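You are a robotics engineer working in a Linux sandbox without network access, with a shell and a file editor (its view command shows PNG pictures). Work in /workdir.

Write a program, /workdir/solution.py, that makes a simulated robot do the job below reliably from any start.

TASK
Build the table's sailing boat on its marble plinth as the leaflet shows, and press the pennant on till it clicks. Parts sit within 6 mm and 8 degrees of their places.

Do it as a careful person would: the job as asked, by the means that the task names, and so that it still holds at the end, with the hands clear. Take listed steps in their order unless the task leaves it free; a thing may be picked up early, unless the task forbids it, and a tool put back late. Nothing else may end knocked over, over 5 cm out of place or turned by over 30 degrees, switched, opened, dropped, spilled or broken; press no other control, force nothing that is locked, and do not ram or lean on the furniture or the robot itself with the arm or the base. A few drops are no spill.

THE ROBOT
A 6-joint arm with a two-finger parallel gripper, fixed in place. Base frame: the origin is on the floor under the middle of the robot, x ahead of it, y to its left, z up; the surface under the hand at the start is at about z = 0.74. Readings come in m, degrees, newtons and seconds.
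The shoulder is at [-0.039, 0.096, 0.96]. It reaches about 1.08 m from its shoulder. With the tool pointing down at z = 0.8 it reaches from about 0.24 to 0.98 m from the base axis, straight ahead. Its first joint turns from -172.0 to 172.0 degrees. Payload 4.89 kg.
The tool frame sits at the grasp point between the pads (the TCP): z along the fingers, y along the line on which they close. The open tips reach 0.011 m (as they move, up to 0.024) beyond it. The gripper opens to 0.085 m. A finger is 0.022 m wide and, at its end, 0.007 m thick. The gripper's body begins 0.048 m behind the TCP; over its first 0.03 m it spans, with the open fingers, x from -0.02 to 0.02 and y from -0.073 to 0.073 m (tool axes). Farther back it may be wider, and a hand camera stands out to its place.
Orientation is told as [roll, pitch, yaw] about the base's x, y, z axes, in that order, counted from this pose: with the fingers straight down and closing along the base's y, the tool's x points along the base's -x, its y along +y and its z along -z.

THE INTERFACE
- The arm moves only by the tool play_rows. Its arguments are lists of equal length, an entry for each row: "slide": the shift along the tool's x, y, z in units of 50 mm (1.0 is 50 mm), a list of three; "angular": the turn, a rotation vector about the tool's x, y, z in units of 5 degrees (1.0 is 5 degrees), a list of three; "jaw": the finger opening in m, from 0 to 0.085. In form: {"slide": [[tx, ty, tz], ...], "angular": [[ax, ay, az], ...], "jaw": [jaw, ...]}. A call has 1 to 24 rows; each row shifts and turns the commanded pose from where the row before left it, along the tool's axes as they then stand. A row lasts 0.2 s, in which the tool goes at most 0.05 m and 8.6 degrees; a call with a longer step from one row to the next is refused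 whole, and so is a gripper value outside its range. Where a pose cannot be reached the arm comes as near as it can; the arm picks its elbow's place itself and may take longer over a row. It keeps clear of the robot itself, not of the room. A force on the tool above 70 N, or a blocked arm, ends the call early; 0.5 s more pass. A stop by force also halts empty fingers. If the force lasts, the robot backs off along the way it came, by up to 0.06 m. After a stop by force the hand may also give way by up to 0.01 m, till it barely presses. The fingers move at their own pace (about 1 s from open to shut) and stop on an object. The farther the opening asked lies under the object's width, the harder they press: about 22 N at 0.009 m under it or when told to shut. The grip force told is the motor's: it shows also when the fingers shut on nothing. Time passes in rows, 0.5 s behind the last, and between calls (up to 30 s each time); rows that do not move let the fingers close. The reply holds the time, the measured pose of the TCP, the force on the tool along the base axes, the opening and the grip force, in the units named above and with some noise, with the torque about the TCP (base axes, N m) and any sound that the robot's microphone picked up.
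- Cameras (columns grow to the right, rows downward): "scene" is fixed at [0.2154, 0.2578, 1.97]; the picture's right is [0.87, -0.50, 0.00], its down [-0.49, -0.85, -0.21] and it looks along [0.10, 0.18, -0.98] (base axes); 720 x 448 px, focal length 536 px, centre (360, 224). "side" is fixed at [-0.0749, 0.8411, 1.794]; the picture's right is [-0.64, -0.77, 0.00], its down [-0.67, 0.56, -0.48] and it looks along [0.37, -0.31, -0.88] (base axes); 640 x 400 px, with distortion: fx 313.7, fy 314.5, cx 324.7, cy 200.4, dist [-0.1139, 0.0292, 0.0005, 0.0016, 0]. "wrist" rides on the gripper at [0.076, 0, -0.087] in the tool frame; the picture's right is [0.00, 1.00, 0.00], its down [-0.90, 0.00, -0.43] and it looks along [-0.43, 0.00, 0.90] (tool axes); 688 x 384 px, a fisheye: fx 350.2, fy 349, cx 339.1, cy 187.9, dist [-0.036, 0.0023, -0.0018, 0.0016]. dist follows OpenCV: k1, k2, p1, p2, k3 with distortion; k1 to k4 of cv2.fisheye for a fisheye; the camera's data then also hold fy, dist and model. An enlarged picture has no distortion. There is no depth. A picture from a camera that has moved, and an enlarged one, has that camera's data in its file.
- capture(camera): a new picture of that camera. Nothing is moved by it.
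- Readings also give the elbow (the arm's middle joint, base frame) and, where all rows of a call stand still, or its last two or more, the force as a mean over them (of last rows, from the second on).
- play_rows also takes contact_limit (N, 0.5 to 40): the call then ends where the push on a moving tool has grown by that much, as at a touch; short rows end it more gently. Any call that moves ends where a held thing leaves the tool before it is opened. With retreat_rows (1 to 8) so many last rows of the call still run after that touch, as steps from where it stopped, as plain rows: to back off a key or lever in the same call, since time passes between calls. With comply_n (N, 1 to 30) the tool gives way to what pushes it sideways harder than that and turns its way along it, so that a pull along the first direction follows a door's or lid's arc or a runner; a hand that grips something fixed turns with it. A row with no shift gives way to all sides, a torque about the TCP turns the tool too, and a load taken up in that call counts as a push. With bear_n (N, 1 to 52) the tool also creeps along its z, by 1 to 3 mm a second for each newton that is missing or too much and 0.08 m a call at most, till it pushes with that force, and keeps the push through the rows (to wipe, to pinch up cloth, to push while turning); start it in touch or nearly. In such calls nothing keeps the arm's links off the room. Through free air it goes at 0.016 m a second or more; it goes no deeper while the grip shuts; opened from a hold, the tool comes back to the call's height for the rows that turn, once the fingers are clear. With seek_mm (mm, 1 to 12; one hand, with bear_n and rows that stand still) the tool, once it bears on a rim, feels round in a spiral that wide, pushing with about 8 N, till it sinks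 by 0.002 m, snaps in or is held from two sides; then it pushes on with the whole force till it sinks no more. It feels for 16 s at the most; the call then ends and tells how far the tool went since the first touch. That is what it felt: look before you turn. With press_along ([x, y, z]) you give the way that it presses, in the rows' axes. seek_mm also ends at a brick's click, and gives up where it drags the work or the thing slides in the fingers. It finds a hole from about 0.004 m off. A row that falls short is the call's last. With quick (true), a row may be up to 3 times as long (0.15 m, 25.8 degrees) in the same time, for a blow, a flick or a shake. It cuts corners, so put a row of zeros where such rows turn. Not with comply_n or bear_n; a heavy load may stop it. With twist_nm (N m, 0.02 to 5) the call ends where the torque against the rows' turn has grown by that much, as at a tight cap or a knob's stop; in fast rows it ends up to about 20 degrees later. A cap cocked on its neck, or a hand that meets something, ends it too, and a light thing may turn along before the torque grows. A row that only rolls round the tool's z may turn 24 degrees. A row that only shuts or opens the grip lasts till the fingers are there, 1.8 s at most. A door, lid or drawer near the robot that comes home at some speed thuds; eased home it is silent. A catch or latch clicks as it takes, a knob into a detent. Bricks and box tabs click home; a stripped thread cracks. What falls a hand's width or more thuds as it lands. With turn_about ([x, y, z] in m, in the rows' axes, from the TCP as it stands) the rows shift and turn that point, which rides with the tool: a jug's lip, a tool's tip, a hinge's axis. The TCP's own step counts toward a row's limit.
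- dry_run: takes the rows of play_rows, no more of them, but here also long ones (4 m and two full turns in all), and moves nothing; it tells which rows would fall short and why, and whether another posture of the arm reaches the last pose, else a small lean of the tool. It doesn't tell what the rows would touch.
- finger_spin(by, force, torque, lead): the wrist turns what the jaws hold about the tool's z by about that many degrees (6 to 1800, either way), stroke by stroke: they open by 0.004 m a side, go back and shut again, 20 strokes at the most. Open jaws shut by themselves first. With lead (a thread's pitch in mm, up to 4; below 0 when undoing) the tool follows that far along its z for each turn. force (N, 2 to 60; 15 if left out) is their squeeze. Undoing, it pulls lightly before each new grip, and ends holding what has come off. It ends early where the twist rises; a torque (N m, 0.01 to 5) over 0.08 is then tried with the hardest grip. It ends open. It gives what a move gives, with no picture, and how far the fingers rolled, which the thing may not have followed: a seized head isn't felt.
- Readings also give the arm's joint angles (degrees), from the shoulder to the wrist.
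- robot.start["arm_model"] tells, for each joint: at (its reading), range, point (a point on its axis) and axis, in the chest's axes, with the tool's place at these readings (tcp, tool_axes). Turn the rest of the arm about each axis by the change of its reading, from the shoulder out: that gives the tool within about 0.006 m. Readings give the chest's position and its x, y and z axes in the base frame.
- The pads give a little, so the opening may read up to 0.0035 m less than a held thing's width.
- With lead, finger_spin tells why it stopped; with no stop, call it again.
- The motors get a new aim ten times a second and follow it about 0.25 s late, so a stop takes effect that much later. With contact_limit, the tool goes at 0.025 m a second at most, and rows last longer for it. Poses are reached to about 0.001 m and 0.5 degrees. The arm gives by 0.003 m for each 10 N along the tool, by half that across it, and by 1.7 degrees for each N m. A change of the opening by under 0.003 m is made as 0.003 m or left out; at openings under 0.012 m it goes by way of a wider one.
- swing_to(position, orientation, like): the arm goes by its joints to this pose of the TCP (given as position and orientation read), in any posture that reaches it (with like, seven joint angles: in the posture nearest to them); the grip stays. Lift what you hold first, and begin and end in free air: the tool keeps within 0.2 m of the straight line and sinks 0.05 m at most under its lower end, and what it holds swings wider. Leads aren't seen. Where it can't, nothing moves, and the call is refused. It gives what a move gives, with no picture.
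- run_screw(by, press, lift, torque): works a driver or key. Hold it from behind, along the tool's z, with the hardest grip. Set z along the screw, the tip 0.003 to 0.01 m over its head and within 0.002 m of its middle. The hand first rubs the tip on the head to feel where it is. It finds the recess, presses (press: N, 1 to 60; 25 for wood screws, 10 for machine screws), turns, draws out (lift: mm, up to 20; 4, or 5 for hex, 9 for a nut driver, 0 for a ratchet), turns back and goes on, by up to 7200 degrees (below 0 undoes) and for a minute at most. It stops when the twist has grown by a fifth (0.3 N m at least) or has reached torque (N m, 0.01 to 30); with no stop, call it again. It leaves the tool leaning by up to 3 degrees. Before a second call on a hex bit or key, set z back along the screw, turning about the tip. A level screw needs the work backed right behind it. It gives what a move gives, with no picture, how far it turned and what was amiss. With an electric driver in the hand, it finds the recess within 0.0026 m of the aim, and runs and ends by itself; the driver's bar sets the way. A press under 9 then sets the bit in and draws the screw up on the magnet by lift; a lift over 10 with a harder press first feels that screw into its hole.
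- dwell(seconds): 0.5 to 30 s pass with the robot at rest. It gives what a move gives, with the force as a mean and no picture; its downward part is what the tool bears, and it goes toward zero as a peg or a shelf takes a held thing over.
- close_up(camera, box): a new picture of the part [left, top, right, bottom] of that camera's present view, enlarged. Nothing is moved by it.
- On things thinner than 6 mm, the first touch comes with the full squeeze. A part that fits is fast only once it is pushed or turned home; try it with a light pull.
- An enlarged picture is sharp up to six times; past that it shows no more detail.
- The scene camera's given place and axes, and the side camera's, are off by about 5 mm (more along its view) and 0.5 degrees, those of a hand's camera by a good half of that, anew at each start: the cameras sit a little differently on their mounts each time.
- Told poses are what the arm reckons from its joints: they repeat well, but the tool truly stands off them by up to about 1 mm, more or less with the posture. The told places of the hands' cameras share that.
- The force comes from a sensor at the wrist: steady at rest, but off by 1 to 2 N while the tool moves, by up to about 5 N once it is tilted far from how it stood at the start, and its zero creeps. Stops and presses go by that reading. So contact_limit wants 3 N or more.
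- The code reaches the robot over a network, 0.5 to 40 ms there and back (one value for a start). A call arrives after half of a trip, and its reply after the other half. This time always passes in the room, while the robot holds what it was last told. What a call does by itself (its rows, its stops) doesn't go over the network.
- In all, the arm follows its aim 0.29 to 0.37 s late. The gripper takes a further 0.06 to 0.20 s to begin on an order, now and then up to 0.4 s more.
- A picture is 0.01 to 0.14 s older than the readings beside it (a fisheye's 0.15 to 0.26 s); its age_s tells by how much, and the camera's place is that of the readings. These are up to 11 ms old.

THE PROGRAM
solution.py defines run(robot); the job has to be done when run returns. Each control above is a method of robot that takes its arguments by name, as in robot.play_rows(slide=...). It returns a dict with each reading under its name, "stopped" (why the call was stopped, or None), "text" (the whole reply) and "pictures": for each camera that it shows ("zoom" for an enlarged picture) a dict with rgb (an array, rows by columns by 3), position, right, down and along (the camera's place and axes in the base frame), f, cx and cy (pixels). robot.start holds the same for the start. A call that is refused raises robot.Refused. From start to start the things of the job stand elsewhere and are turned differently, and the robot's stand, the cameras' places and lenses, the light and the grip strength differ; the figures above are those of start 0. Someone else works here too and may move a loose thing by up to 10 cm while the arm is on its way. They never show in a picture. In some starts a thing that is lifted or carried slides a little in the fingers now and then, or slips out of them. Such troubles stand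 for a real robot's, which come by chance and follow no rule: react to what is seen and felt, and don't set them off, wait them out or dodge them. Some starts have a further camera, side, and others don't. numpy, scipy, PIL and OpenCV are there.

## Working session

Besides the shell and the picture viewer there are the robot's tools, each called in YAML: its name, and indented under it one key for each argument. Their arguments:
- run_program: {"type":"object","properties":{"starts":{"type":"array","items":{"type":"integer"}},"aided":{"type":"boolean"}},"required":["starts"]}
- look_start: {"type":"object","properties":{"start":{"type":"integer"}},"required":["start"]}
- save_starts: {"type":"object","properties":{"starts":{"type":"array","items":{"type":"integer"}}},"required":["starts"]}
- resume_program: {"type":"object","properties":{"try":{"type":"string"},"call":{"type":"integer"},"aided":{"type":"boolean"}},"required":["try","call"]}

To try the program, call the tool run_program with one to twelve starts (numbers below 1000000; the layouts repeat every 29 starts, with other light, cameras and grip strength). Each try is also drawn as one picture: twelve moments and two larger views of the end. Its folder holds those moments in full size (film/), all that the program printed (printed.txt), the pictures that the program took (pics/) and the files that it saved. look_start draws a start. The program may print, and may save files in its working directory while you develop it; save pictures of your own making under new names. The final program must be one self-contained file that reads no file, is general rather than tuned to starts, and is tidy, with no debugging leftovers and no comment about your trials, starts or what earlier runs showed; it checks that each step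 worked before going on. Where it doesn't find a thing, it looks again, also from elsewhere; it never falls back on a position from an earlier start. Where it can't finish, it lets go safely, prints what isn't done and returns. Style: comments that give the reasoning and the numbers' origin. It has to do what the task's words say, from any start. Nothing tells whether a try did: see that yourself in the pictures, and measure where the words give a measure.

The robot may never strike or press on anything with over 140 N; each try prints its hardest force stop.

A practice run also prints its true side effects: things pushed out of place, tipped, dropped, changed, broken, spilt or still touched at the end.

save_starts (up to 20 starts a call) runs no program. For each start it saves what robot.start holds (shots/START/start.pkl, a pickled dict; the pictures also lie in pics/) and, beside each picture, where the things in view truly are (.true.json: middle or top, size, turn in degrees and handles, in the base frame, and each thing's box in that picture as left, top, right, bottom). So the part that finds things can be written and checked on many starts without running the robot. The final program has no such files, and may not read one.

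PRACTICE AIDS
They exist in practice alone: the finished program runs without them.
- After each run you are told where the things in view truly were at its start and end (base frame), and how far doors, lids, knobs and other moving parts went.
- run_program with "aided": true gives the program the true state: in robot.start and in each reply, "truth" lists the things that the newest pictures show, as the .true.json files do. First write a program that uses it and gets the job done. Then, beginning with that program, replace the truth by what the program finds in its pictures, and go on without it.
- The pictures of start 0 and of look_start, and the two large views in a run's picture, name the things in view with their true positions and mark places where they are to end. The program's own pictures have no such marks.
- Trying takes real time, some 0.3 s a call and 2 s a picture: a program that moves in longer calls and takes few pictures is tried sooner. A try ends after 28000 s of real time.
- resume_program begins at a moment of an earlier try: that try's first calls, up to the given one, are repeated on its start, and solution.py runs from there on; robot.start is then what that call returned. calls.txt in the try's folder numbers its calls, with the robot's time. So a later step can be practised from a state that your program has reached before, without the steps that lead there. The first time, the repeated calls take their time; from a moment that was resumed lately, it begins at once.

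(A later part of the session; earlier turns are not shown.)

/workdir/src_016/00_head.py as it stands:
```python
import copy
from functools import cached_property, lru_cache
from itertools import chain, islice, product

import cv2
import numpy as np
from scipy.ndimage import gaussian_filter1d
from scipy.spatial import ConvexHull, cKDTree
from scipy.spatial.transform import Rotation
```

```bash
cd /workdir; wc -l src/*.py dev/hooks.py; cat src/80_builder.py
```

```text
    11 src/00_head.py
    83 src/10_geometry.py
   140 src/20_shapes.py
   108 src/25_parts.py
    24 src/30_hand.py
    90 src/32_arm_model.py
   310 src/40_fit.py
   174 src/45_search.py
   126 src/50_room.py
   132 src/55_arm.py
   130 src/60_world.py
   281 src/65_holds.py
   195 src/70_eyes.py
   249 src/75_scout.py
   305 src/80_builder.py
    94 dev/hooks.py
  2452 total
# --------------------------------------------------------------------------- building

BACK = pose((0, 0, -APPROACH))
PADS = pose((0, 0, 0.012))        # about where the pads bear on a part, in the tool frame
HOVER = 0.01                      # how far a part stays over its peg or hole till it is lowered
# Where to try, in mm, if a part lands on the rim. A chamfer takes up about 1.2 mm.
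NUDGES = [[(0, 0, 0), *[radius * turn("z", yaw)[:3, 0] for yaw in range(first, 360, step)]]
          for radius, first, step in ((1.3, 0, 90), (1.5, 45, 90), (2.6, 0, 45))]


class Builder:
    """Takes the parts and puts them in their places, looking before and after each move."""

    def __init__(self, robot):
        self.arm, self.world = Arm(robot), World()
        self.eyes = Eyes(self.arm, self.world)
        self.scout = Scout(self.eyes)
        self.target = None        # the berth that the held part is going to
        self.unladen = None       # the force on the tool just before a grip
        self.failed_holds = {name: [] for name in STEPS}

    def carry_to(self, tool):
        self.arm.go(Room(self.world.bodies()), tool)

    def pick(self, name):
        """Takes a part in a hold that suits its next berth, and lifts it clear."""
        arm, world = self.arm, self.world
        planner, source = Planner(world, name, self.failed_holds[name]), world.berth_now(name)
        route = planner.route(source)
        if route is None:
            self.shove(name, planner)
            raise Trouble(f"no hold reached the {name} where it lay")
        index, self.target = route
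        hold, width = planner.tools[index], planner.widths[index]
        opening = planner.visit(source, hold, width)[1]
        self.failed_holds[name].append(hold)
        arm.go(Room(world.bodies()), source.offset @ hold @ BACK, opening)

        # Someone may have moved the part while the arm was on its way.
        picture = self.eyes.close_up(apply(source.offset, SHAPES[name].cloud))
        if self.scout.refit(name, [picture]).doubt > MUCH_DOUBT:
            self.scout.relocate(name)
            raise Trouble(f"the {name} was not as it had been seen")
        source = world.berth_now(name)
        if not Planner(world, name).serves(source, hold, width):
            raise Trouble(f"the {name} needs another hold")

        mishap = self.grasp(source.offset @ hold, width) or self.lift(name, source.entry + 0.02)
        if mishap:
            self.let_go(opening)
            self.scout.relocate(name)
            raise Trouble(f"{mishap} at the {name}")
        self.failed_holds[name].pop()
        arm.part, arm.hold = name, hold
        world.forget(name)

    def shove(self, name, planner):
        """Pushes a part out of a tight spot, and looks how it lies then."""
        arm, world = self.arm, self.world
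        plan = None if world.berths[name] else planner.shove()
        if plan:
            tool, shift = plan
            arm.go(Room(world.bodies()), tool @ BACK, 0)
            arm.grip(0)
            if not arm.straight(tool, 0.003, contact_limit=4):
                arm.slide(shift, 0.003, contact_limit=5)
                world.set(name, shifted(world.places[name], (arm.tool - tool)[:3, 3] * 0.8))
                arm.slide(-0.2 * shift)
            arm.straight(arm.aim @ BACK, 0.008)
        self.scout.relocate(name)

    def grasp(self, tool, width):
        """Brings the fingers round a part, ready to stop at a touch. Returns any mishap."""
        arm = self.arm
        arm.straight(tool @ BACK)
        stopped = (arm.straight(tool @ pose((0, 0, -0.012)), 0.005, contact_limit=5)
                   or arm.straight(tool, 0.002, contact_limit=5))
        if not stopped:
            arm.reach(tool)
        elif difference(arm.tool, tool)[0] < 0.003:       # the tips have brushed the table
            arm.slide(0.001 * UP)
        else:
            return "the fingers met something"
        self.unladen = arm.feel()
        arm.grip(0)
        return "the grip failed" if abs(arm.width - width) > 0.0045 else None     # pads give 3.5 mm

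    def lift(self, name, height):
        """Lifts what is gripped, and weighs it on the way. Returns any mishap."""
        # The hull weighs 2.4 N and the other parts under 0.6 N. A tenon that jams would take its
        # block along, which takes 2.5 N to tip.
        arm = self.arm
        down, most = arm.aim, 4.5 if name == "hull" else 2.1
        for rise in (0.008, height):
            stopped = arm.straight(shifted(down, rise * UP), 0.004)
            if arm.width < EMPTY:
                return "the fingers slipped off"
            if stopped or (self.unladen - arm.feel())[2] > most:
                arm.straight(down, 0.002, contact_limit=8)
                return "something stuck"
        return None

    def let_go(self, opening):
        """Opens the fingers and draws them back along the way that they came."""
        self.arm.grip(opening)
        self.arm.part = None
        self.arm.straight(self.arm.aim @ BACK, 0.008)

    def fit_in_hand(self, pictures, spread, width, slide=np.eye(4)):
        """Fits the held part, starting from its hold with a slide between the pads."""
        pads = self.arm.tool @ PADS
        return fit(pictures, SHAPES[self.arm.part], pads @ slide @ inverse(pads) @ self.arm.held_place,
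                   spread, self.world.bodies(), width, pads)

    def hover_pose(self):
        seated = self.world.place_of(self.target) @ self.arm.hold
        return shifted(seated, (self.target.entry + HOVER) * UP)

    def take_aim(self, most_doubt):
        """Looks at the part and its berth in one picture, so that the arm's errors cancel.

        Returns whether both are about as they were thought to be.
        """
        arm, world, carrier = self.arm, self.world, self.target.carrier
        mouth = apply(world.place_of(self.target), SHAPES[arm.part].cloud)
        if carrier:
            points = apply(world.places[carrier], SHAPES[carrier].cloud)
            mouth = points[cKDTree(mouth).query(points)[0] < 0.008]
        picture = self.eyes.view_berth(self.hover_pose(), mouth, carrier)

        # As the pads close, a part may turn a little between them, and a round one may roll.
        held = self.fit_in_hand([picture], spreads((1, 0.5, 1), (3, 1.5, 5)), 0.004)
        pads = arm.tool @ PADS
        x, _, z, _, swing, _ = as_step(inverse(pads) @ held.place @ inverse(arm.held_place) @ pads)
        if held.doubt > most_doubt or np.hypot(x, z) > 0.0018 or abs(np.degrees(swing)) > 2.5:
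            return False
        arm.hold = inverse(held.place) @ arm.tool
        if not carrier:
            return True

        place, rocks = world.places[carrier], carrier in WITH_TENON
        seen = fit([picture], SHAPES[carrier], place,
                   spreads(0.7, 0.7 if rocks else (0.05, 0.05, 0.2)),
                   [*world.bodies([carrier]), *arm.carried(arm.tool)], 0.003, place if rocks else None)
        if seen.support < GOOD_FIT and seen.doubt > most_doubt + 0.25:
            self.scout.relocate(carrier)
            return False
        world.set(carrier, seen.place)
        return True

    def study(self):
        """Finds how the part has slid in the fingers, and a berth that suits the new hold."""
        arm = self.arm
        pictures = self.eyes.view_held()
        slides = [pose((x, 0, z)) @ turn("y", swing) for swing in (0, -8, 8, -18, 18, -32, 32, -55, 55)
                  for x, z in ((0, 0), (0, 0.008), (-0.008, 0.003), (0.008, 0.003))]
        best = best_of((self.fit_in_hand(pictures, spreads((4, 0.5, 4), (3, 6, 6)), 0.008, slide)
                        for slide in slides), 0.5)
        if not best.sound:
            return False
        arm.hold = inverse(best.place) @ arm.tool
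        planner = Planner(self.world, arm.part)
        if not planner.serves(self.target, arm.hold, arm.width):
            self.target = planner.fallback(arm.hold, arm.width)
        return self.target is not None

    def lower(self, nudges):
        """Lowers the part by feel. Returns whether it is down; if not, it is drawn out again."""
        arm, berth = self.arm, self.target
        place = self.world.place_of(berth)
        axis, seated = place[:3, 2] if berth.entry else UP, place @ arm.hold
        spare = Planner(self.world, arm.part).tip_height(berth, arm.hold, arm.width)
        lowest = max(-0.004, 0.0007 - spare)

        def height():
            return (arm.tool - seated)[:3, 3] @ axis

        self.carry_to(self.hover_pose())
        for aside in nudges:
            arm.reach(shifted(seated, place[:3, :3] @ aside / 1000 + (berth.entry + 0.003) * axis), 0.004)
            # A stop comes 0.25 s late, so 1 mm rows add some 3 N to the limit. The second,
            # firmer push lets a chamfer bend the arm the rest of the way aside.
            for limit in (4, 7):
                arm.slide((lowest - height()) * axis, 0.001, contact_limit=limit)
                arm.check_held()
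                if height() < max(lowest, 0) + 0.002 or not berth.entry:
                    return True
            if height() < min(0.007, berth.entry / 3):
                return True
            wedged = height() < berth.entry - 0.004       # in the hole, but askew
            arm.slide((berth.entry + 0.003 - height()) * axis, 0.002)
            if wedged:
                break
        arm.slide(HOVER * axis)
        return False

    def put(self):
        """Brings the held part to its berth, or to another if it has slid too far in the fingers."""
        self.arm.check_held()
        patterns = list(NUDGES)
        for attempt in range(7):
            if not patterns or (attempt > 0 and not self.study()):
                break
            if self.take_aim(0.35 + 0.1 * attempt) and self.lower(patterns.pop(0)):
                return self.release()
        return self.lay_down()

    def release(self):
        """Lets go of a part at its berth, and looks how it has come to stand."""
        arm, name = self.arm, self.arm.part
        opening = Planner(self.world, name).visit(self.target, arm.hold, arm.width)[1]
        self.let_go(opening or openings(arm.width)[1])
        self.world.set(name, self.world.place_of(self.target))
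        self.scout.confirm(name)

    def lay_down(self):
        """Lays a part whose hold is unknown or useless on a free spot, by feel."""
        arm, name = self.arm, self.arm.part
        spot = self.world.free_spot(name)
        level = tipping(arm.aim[:3, 2], -UP) @ pose(rotation=arm.aim[:3, :3])
        hangs = 0.024 - min(0.0, apply(level, arm.load)[:, 2].min())
        self.carry_to(shifted(level, spot + (hangs + SHAPES[name].radius / 2) * UP))
        arm.straight(shifted(level, spot + (finger_reach(arm.width) + 0.002) * UP), 0.002,
                     contact_limit=3.5)
        self.let_go(OPEN)
        if not self.scout.identify(name, pose(spot) @ RESTS[name][0]):
            self.world.forget(name)

    def build(self, name):
        """Does one step of the leaflet, looking again and trying anew when something goes wrong."""
        for _ in range(14):
            try:
                if not self.arm.part:
                    if name not in self.world.places:
                        self.scout.find(name)
                    if self.world.seated(name):
                        return
                    self.scout.refresh()
                    self.pick(name)
                self.put()
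            except Trouble as trouble:
                print(f"Trying again, as {trouble}.")
        raise Hopeless(f"the {name} would not go in its place")

    def press_pennant(self):
        """Pushes the pennant with the shut fingertips. Returns whether it has clicked."""
        arm = self.arm
        top = self.world.places["pennant"] @ pose((0, 0, SHAPES["pennant"].high[2]))
        above = top @ turn("x", 180) @ pose((0, 0, -0.02 - finger_reach(0)))
        self.eyes.move([(0, above @ turn("z", yaw)) for yaw in range(0, 360, 30)], lambda *_: 0, 0.003)
        arm.grip(0)
        start, free = arm.aim, arm.feel()
        arm.straight(start @ pose((0, 0, 0.028)), 0.001, contact_limit=4)
        # Each step adds about 4 N, and push fits go home under 30 N at most.
        for _ in range(16):
            if arm.clicked or (arm.feel() - free)[2] > 34:
                break
            arm.straight(arm.aim @ pose((0, 0, 0.0015)), 0.001)
        arm.straight(start, 0.003)
        return arm.clicked

    def survey(self):
        for aside in 2 * self.eyes.aside_poses():
            try:
                return self.scout.survey(aside)
            except Trouble as trouble:
                print(f"Looking again, as {trouble}.")
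        raise Hopeless("the kit cannot be made out")

    def work(self):
        self.survey()
        for name in STEPS:
            self.arm.clicked = False
            self.build(name)
        for _ in range(3):
            if self.arm.clicked or self.press_pennant():
                break
            self.scout.confirm("pennant")
            self.build("pennant")
        else:
            raise Hopeless("the pennant does not click")
        for name in STEPS:        # a later step may have disturbed an earlier one
            self.scout.confirm(name)
            self.build(name)

    def retire(self):
        """Lays down whatever is still held, and takes the hand away from the boat."""
        try:
            if self.arm.part:
                self.lay_down()
            floor = TABLE if len(self.world.places) > len(STEPS) else SKY
            self.arm.go(Room(self.world.bodies(), floor), self.eyes.aside_poses()[0])
        except (Trouble, self.arm.robot.Refused) as reason:
            print(f"The arm stays where it is, as {reason}.")


def run(robot):
    builder = Builder(robot)
    try:
        builder.work()
        print("The boat is built, and its pennant has clicked.")
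    except (Hopeless, Trouble, robot.Refused) as reason:
        missing = [name for name in STEPS if not builder.world.seated(name)]
        print(f"Not done, as {reason}. Not in place: {', '.join(missing) or 'nothing'}.")
    builder.retire()
```

```bash
cd /workdir; cat src/00_head.py src/50_room.py src/55_arm.py src/60_world.py
```

```text
import copy
from collections import namedtuple
from functools import cached_property, lru_cache
from itertools import chain, islice, product

import cv2
import numpy as np
from scipy.ndimage import gaussian_filter1d
from scipy.spatial import ConvexHull, cKDTree
from scipy.spatial.transform import Rotation

# --------------------------------------------------------------------------- keeping clear

FAR = 0.04        # gaps wider than this need not be known


def hand_gap(points, jaw, not_for_tips=None):
    """How near points, given in the tool frame, come to the hand."""
    middles, halves = (array.astype(np.float32) for array in hand_boxes(round(jaw * 1000)))
    x, y, z = points.T
    near = ((z < 0.024 + FAR) & (z > -0.15 - FAR) & (np.abs(x - 0.023) < 0.081 + FAR)
            & (np.abs(y) < 0.074 + FAR))
    points = points[near]
    points[:, 1] = np.abs(points[:, 1])
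    outside = np.maximum(np.abs(points[:, None] - middles) - halves, 0)
    squares = np.einsum("pbk,pbk->pb", outside, outside)
    if not_for_tips is not None:
        squares[not_for_tips[near], :TIP_BOXES] = 1
    return float((np.sqrt(squares.min(0, initial=1)) - BOX_DOUBT).min())


def box_heights(tools, jaw):
    """The height of the lowest corner of each of the hand's boxes, for one or many tool poses."""
    middles, halves = hand_boxes(round(jaw * 1000))
    up = tools[..., 2, :3].copy()
    up[..., 1] = -np.abs(up[..., 1])
    return tools[..., 2, 3:] + up @ middles.T - np.abs(up) @ halves.T - BOX_DOUBT


class Room:
    """The free space above a floor and round some bodies, for an arm with a given hand."""

    def __init__(self, bodies, floor=TABLE):
        points = np.vstack([np.zeros(3), *[apply(place, shape.cloud) for shape, place in bodies]])
        self.points, self.floor = points.astype(np.float32), floor
        self.tree = cKDTree(points, balanced_tree=False, compact_nodes=False)

    def gap(self, joints, jaw, load=None, support=None):
        """The least gap left by the arm, the hand, and a load given as points in the tool frame.

        The fingertips have to come very near to what a part stands on. If the height of that
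        support is given, it is for the caller to keep them above it.
        """
        tool, line = posture(joints)
        balls, radii = arm_balls(line)
        frame = tool.astype(np.float32)
        gaps = [FAR, hand_gap((self.points - frame[:3, 3]) @ frame[:3, :3], jaw,
                              support and self.points[:, 2] < support + 0.001)]
        away = np.minimum(self.tree.query(balls, distance_upper_bound=0.11)[0], balls[:, 2] - TABLE)
        gaps.append((away - radii).min())
        # The camera stands out far enough to meet the forearm.
        lens = apply(tool, CAMERA[:3, 3])
        gaps.append(np.linalg.norm(balls[:sum(LINK_BALLS[:5])] - lens, axis=1).min() - 0.08)
        gaps.append(box_heights(tool, jaw)[TIP_BOXES if support else 0:].min() - self.floor)
        if load is not None:
            points = apply(tool, load)
            gaps += [self.tree.query(points, distance_upper_bound=FAR)[0].min() - 0.001,
                     points[:, 2].min() - self.floor]
        return min(gaps)

    def path(self, start, goal, jaw, load=None):
        """Tool poses, a row apart, that lead from one posture to another; None if there is no way.

        The way is straight in the joints, or goes by postures above its two ends. Near an end it
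        may be as tight as the end itself is.
        """
        ends = [(posture(joints)[0], self.gap(joints, jaw, load)) for joints in (start, goal)]
        lever = 0.12 if load is None else max(0.12, np.linalg.norm(load, axis=1).max())

        def apart(first, second):
            shift, swing = difference(first, second)
            return shift + np.radians(swing) * lever

        def leg(first, second, margin):
            rows, share, tool = [], 0.0, posture(first)[0]
            while share < 1:
                here = first + (second - first) * share
                gap = self.gap(here, jaw, load)
                if gap < min(margin, *[own - 0.001 + 0.08 * apart(tool, end) for end, own in ends]):
                    return None
                # Rows are shorter where it is tight, and within the limits of 0.05 m and 8.6 degrees.
                probe = posture(here + (second - first) * 0.01)[0]
                shift, swing = difference(tool, probe)
                pace = max(shift / 0.043, swing / 7.5, apart(tool, probe) / (2.2 * max(gap, 0.002) ** 1.15))
                share = min(1.0, share + 0.01 / max(pace, 1e-6))
                tool = posture(first + (second - first) * share)[0]
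                rows.append(tool)
            return rows

        ways = sorted(product(lifted(start), lifted(goal)),
                      key=lambda pair: travel(start, pair[0]) + travel(*pair) + travel(pair[1], goal))
        for margin in (0.025, 0.012, 0.005):
            legs = {}
            for way in ways:
                rows = []
                for first, second in ((start, way[0]), (way[1], goal), way):
                    key = first.tobytes() + second.tobytes()
                    if key not in legs:
                        legs[key] = [] if first is second else leg(first, second, margin)
                    if legs[key] is None:
                        break
                    rows.append(legs[key] + legs[key][-1:])       # a rest keeps the corner sharp
                else:
                    return (rows[0] + rows[2] + rows[1])[:-1]
        return None


def travel(first, second):
    """Roughly how many metres the hand goes from one posture to another."""
    return float(np.linalg.norm(np.radians(second - first) * (0.6, 0.6, 0.45, 0.25, 0.25, 0.12)))


def lifted(joints):
    """A posture, and others above it or behind its tool, drawn in where they are out of reach."""
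    tool = posture(joints)[0]
    upright = pose(tool[:3, 3]) @ tipping(tool[:3, 2], -UP) @ pose(rotation=tool[:3, :3])
    inward = unit((SHOULDER - tool[:3, 3]) * (1, 1, 0))
    wanted = [shifted(tool, height * UP) for height in (0.04, 0.09, 0.16, 0.25)]
    wanted += [tool @ pose((0, 0, -0.08)), shifted(tool, 0.1 * inward + 0.04 * UP)]
    wanted += [shifted(upright, height * UP) for height in (0.15, 0.3)]
    found = [joints]
    for one in wanted:
        options = (joints_for(shifted(one, inward * way)) for way in np.arange(0, 0.4, 0.03))
        found += islice((option for option in options if option is not None), 1)
    return found


# --------------------------------------------------------------------------- driving the arm

OPEN = 0.085
EMPTY = 0.0012        # a smaller opening holds nothing: the thinnest piece of the kit has 2 mm


class Trouble(Exception):
    """A step did not work out; whoever catches this looks again and tries anew."""


class Hopeless(Exception):
    """There is nothing left to try."""


class Arm:
    """Turns poses into rows. Rows add up on the commanded pose, so `aim` keeps track of that."""

    def __init__(self, robot):
        self.robot = robot
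        self.reply = robot.start
        self.aim = self.tool
        self.jaw = min(self.width, OPEN)
        self.still = True
        self.clicked = False
        self.part = None          # the name of the part that it holds
        self.hold = None          # the tool's pose in that part's frame

    @property
    def tool(self):
        """The measured pose of the TCP."""
        rotation = Rotation.from_euler("xyz", self.reply["orientation"], degrees=True).as_matrix()
        return pose(self.reply["position"], rotation * (-1, 1, -1))

    @property
    def joints(self):
        return np.delete(self.reply["joint angles"], 2)       # the third reading is no joint

    @property
    def width(self):
        return max(0.0, self.reply["grip_width"])

    @property
    def held_place(self):
        return self.tool @ inverse(self.hold)

    @property
    def load(self):
        """The held part's points in the tool frame, if there is one."""
        return apply(inverse(self.hold), SHAPES[self.part].cloud) if self.part else None

    def carried(self, tool):
        """The held part as a body, with the tool at the given pose."""
        return [(SHAPES[self.part], tool @ inverse(self.hold))] if self.part else []

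    def check_held(self):
        if self.part and (self.width < EMPTY or "left the tool" in self.reply["text"]):
            name, self.part = self.part, None
            raise Trouble(f"the {name} has slipped out of the fingers")

    def note(self, reply):
        self.reply = reply
        self.clicked |= "snap" in reply["text"] or "click" in reply["text"]

    def play(self, poses, **options):
        """Goes through the poses, a row each. Returns why it stopped early, or None."""
        rows = []
        for last, one in zip([self.aim, *poses], poses):        # a row takes 0.05 m and 8.6 degrees
            shift, swing = difference(last, one)
            count = int(max(shift / 0.049, swing / 8.4)) + 1
            rows += [between(last, one, (k + 1) / count) for k in range(count)]
        for begin in range(0, len(rows), 24):
            chunk = [self.aim, *rows[begin:begin + 24]]
            steps = np.array([as_step(inverse(a) @ b) for a, b in zip(chunk, chunk[1:])])
            self.note(self.robot.play_rows(slide=(steps[:, :3] / 0.05).tolist(),
                                           angular=(np.degrees(steps[:, 3:]) / 5).tolist(),
                                           jaw=[float(self.jaw)] * len(steps), **options))
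            self.aim, self.still = chunk[-1], False
            stopped = self.reply["stopped"] or ("out of reach" in self.reply["text"] and "fell short")
            if stopped:
                # A touch leaves the commanded turn as it was; other stops take over the measured one.
                touch = "on the row's line" in stopped and not np.any(np.abs(steps[:, 3:]) > 1e-4)
                self.aim = pose(self.tool[:3, 3], (self.aim if touch else self.tool)[:3, :3])
                return stopped
        return None

    def straight(self, target, row=0.02, **options):
        """Goes straight to a commanded pose, in rows of at most the given length."""
        shift, swing = difference(self.aim, target)
        count = int(max(shift / row, swing / min(7.0, row * 500))) + 1
        return self.play([between(self.aim, target, (k + 1) / count) for k in range(count)], **options)

    def slide(self, shift, row=0.02, **options):
        return self.straight(shifted(self.aim, shift), row, **options)

    def reach(self, target, row=0.01):
        """Brings the measured pose to the target; the joints' play leaves it up to 0.5 mm off."""
        self.straight(target, row)
        for _ in range(3):
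            error = as_step(inverse(self.tool) @ target)
            if np.linalg.norm(error[:3]) < 0.0003 and np.degrees(np.linalg.norm(error[3:])) < 0.5:
                break
            self.straight(self.aim @ nudge(0.8 * error), row)

    def go(self, room, target, opening=OPEN):
        """Goes to a pose by a free way; empty fingers take their new opening on the way."""
        if not self.part:
            self.jaw = opening
        goal = joints_for(target)
        rows = goal is not None and room.path(self.joints, goal, max(self.jaw, self.width), self.load)
        if not rows:
            raise Trouble("there is no free way for the arm")
        stopped = self.play(rows)
        self.check_held()
        if stopped:
            raise Trouble(f"the arm {stopped}")

    def grip(self, opening):
        self.jaw = float(np.clip(opening, 0, OPEN))
        self.play([self.aim])

    def rest(self):
        """Lets the arm come to rest, since a picture is up to 0.26 s older than its readings."""
        if not self.still:
            self.feel()

    def feel(self):
        """The force on the tool at rest. Its zero depends on the tilt, so only changes count."""
        self.note(self.robot.dwell(seconds=0.5))
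        self.still = True
        return np.array(self.reply["mean force"])


# --------------------------------------------------------------------------- what stands where

class Berth:
    """A place for a part: on a peg or in a hole of a carrier, or on the table if there is none.

    `entry` is how far the part has to rise to come free.
    """

    def __init__(self, carrier, offset, entry=0.0):
        self.carrier, self.offset, self.entry = carrier, offset, entry


def seat(carrier, x, y, z, entry, yaw=0):
    return Berth(carrier, pose(np.array([x, y, z]) / 1000) @ turn("z", yaw), entry / 1000)


# The leaflet's steps, in its order. The lifebuoy looks the same after each quarter turn.
STEPS = {
    "hull": [seat("plinth", 10, 0, 76, 16)],
    "cabin": [seat("hull", DECK_HOLES["main sail"], 0, 0, 12)],
    "lifebuoy": [seat("hull", 70, 0, 0, 16, yaw) for yaw in (0, 90, 180, 270)],
    **{name: [seat("hull", DECK_HOLES[name], 0, 0, TENON)]
       for name in ("wheel", "rudder", "mizzen", "jib")},
    "main sail": [seat("hull", DECK_HOLES["main sail"], 0, 0, TENON + 20)],     # through the cabin
    "pennant": [seat("main sail", 0, 0, 165, 13)],
}
# How the kit is handed over in its two blocks, and the hole in each that is left empty.
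STOWED = {
    "mizzen": seat("sail block", 60, -35, 30, TENON), "main sail": seat("sail block", 60, 35, 30, TENON),
    "jib": seat("fittings block", 40, 35, 30, TENON), "pennant": seat("fittings block", 60, -35, 30, 10),
}
SPARE_HOLES = [seat(block, x, -35, 30, TENON, yaw) for block, x in SPARE_X.items()
               for yaw in (0, 90, 180, 270)]
# A pennant that lies flat cannot be pinched at its flag's tip; with the flag on its pin, it can.
PENNANT_PROPS = [Berth("fittings block", pose((0.06, -0.035, 0.041)) @ turn("z", yaw) @ turn("y", 9)
                       @ turn("x", roll) @ pose((0.022, 0, -0.0116)))
                 for yaw in (90, 135, 180) for roll in (-90, 90)]
WITH_TENON = ("wheel", "rudder", "mizzen", "jib", "main sail")


def spare_berths(name):
    """The holes and pegs in the blocks that take a part."""
    return ([STOWED[name]] if name in STOWED else []) + (SPARE_HOLES if name in WITH_TENON else [])


class World:
    """The places of the things, and which of them rides on which."""

    def __init__(self):
        self.places, self.berths = {}, {}
        self.cloth = None         # the table's outline

    def set(self, name, place):
        """Notes a thing's place and the peg or hole that it is on, if any. Its riders go along."""
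        for rider in self.family(name)[1:]:
            self.places[rider] = place @ inverse(self.places[name]) @ self.places[rider]
        self.places[name], self.berths[name] = place, None
        least = np.inf
        for berth in STEPS.get(name, []) + spare_berths(name):
            if berth.carrier in self.places:
                offset = inverse(self.place_of(berth)) @ place
                x, y, z = offset[:3, 3]
                swing = difference(offset, np.eye(4))[1]
                if np.hypot(x, y) < 0.006 and -0.004 < z < berth.entry and offset[2, 2] > 0.96 and swing < least:
                    self.berths[name], least = berth, swing

    def forget(self, name):
        del self.places[name], self.berths[name]

    def family(self, name):
        """A thing and all that rides on it."""
        riders = [other for other, berth in self.berths.items() if berth and berth.carrier == name]
        return [name] + [member for rider in riders for member in self.family(rider)]

    def seated(self, name, shift=0.003, swing=5.0):
        """Whether a part sits where the leaflet shows it, with a reserve on the 6 mm and 8 degrees."""
        berth = self.berths.get(name)
        if berth not in STEPS[name]:
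            return False
        off = difference(self.place_of(berth), self.places[name])
        return off[0] < shift and off[1] < swing

    def berth_now(self, name):
        """The berth that a part is to be taken from, as it truly stands there."""
        return Berth(None, self.places[name], self.berths[name].entry if self.berths[name] else 0.0)

    def bodies(self, without=()):
        return [(SHAPES[name], place) for name, place in self.places.items() if name not in without]

    def place_of(self, berth):
        return berth.offset if berth.carrier is None else self.places[berth.carrier] @ berth.offset

    def assembly(self, name):
        """One shape for a thing with its riders, in the thing's frame."""
        members = self.family(name)
        if len(members) == 1:
            return SHAPES[name]
        back = inverse(self.places[name])
        return joined({member: back @ self.places[member] for member in members})

    def on_cloth(self, point):
        """How far a point lies inside the table's outline."""
        return cv2.pointPolygonTest(self.cloth, tuple(point[:2].tolist()), True)

    def ground(self, point, without=()):
        """The point of the table, or of a thing on it, that lies right under a point."""
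        fall = trace(point, -UP[None], self.bodies(without))[0][0]
        return point - min(fall, point[2] - TABLE) * UP

    def free_spot(self, name):
        """A spot on the table, in easy reach and near the part, with room for the hand round it."""
        tree = Room(self.bodies([name])).tree
        near = self.places.get(name, self.places["plinth"])[:3, 3]
        spots = [SHOULDER * (1, 1, 0) + (out * np.cos(angle), out * np.sin(angle), TABLE)
                 for out in np.arange(0.4, 0.75, 0.04) for angle in np.radians(range(-150, 150, 4))]
        need = SHAPES[name].radius + 0.1

        def merit(spot):
            room = min(tree.query(spot + 0.03 * UP)[0], self.on_cloth(spot) + 0.05, need)
            return room - 0.03 * np.linalg.norm(spot - near)

        return max(spots, key=merit)


def joined(offsets):
    """One shape from several of the kit's, each at its offset."""
    return Shape([(apply(offset, points / 1000) * 1000, paint)
                  for name, offset in offsets.items() for points, paint in SOLIDS[name]])
```

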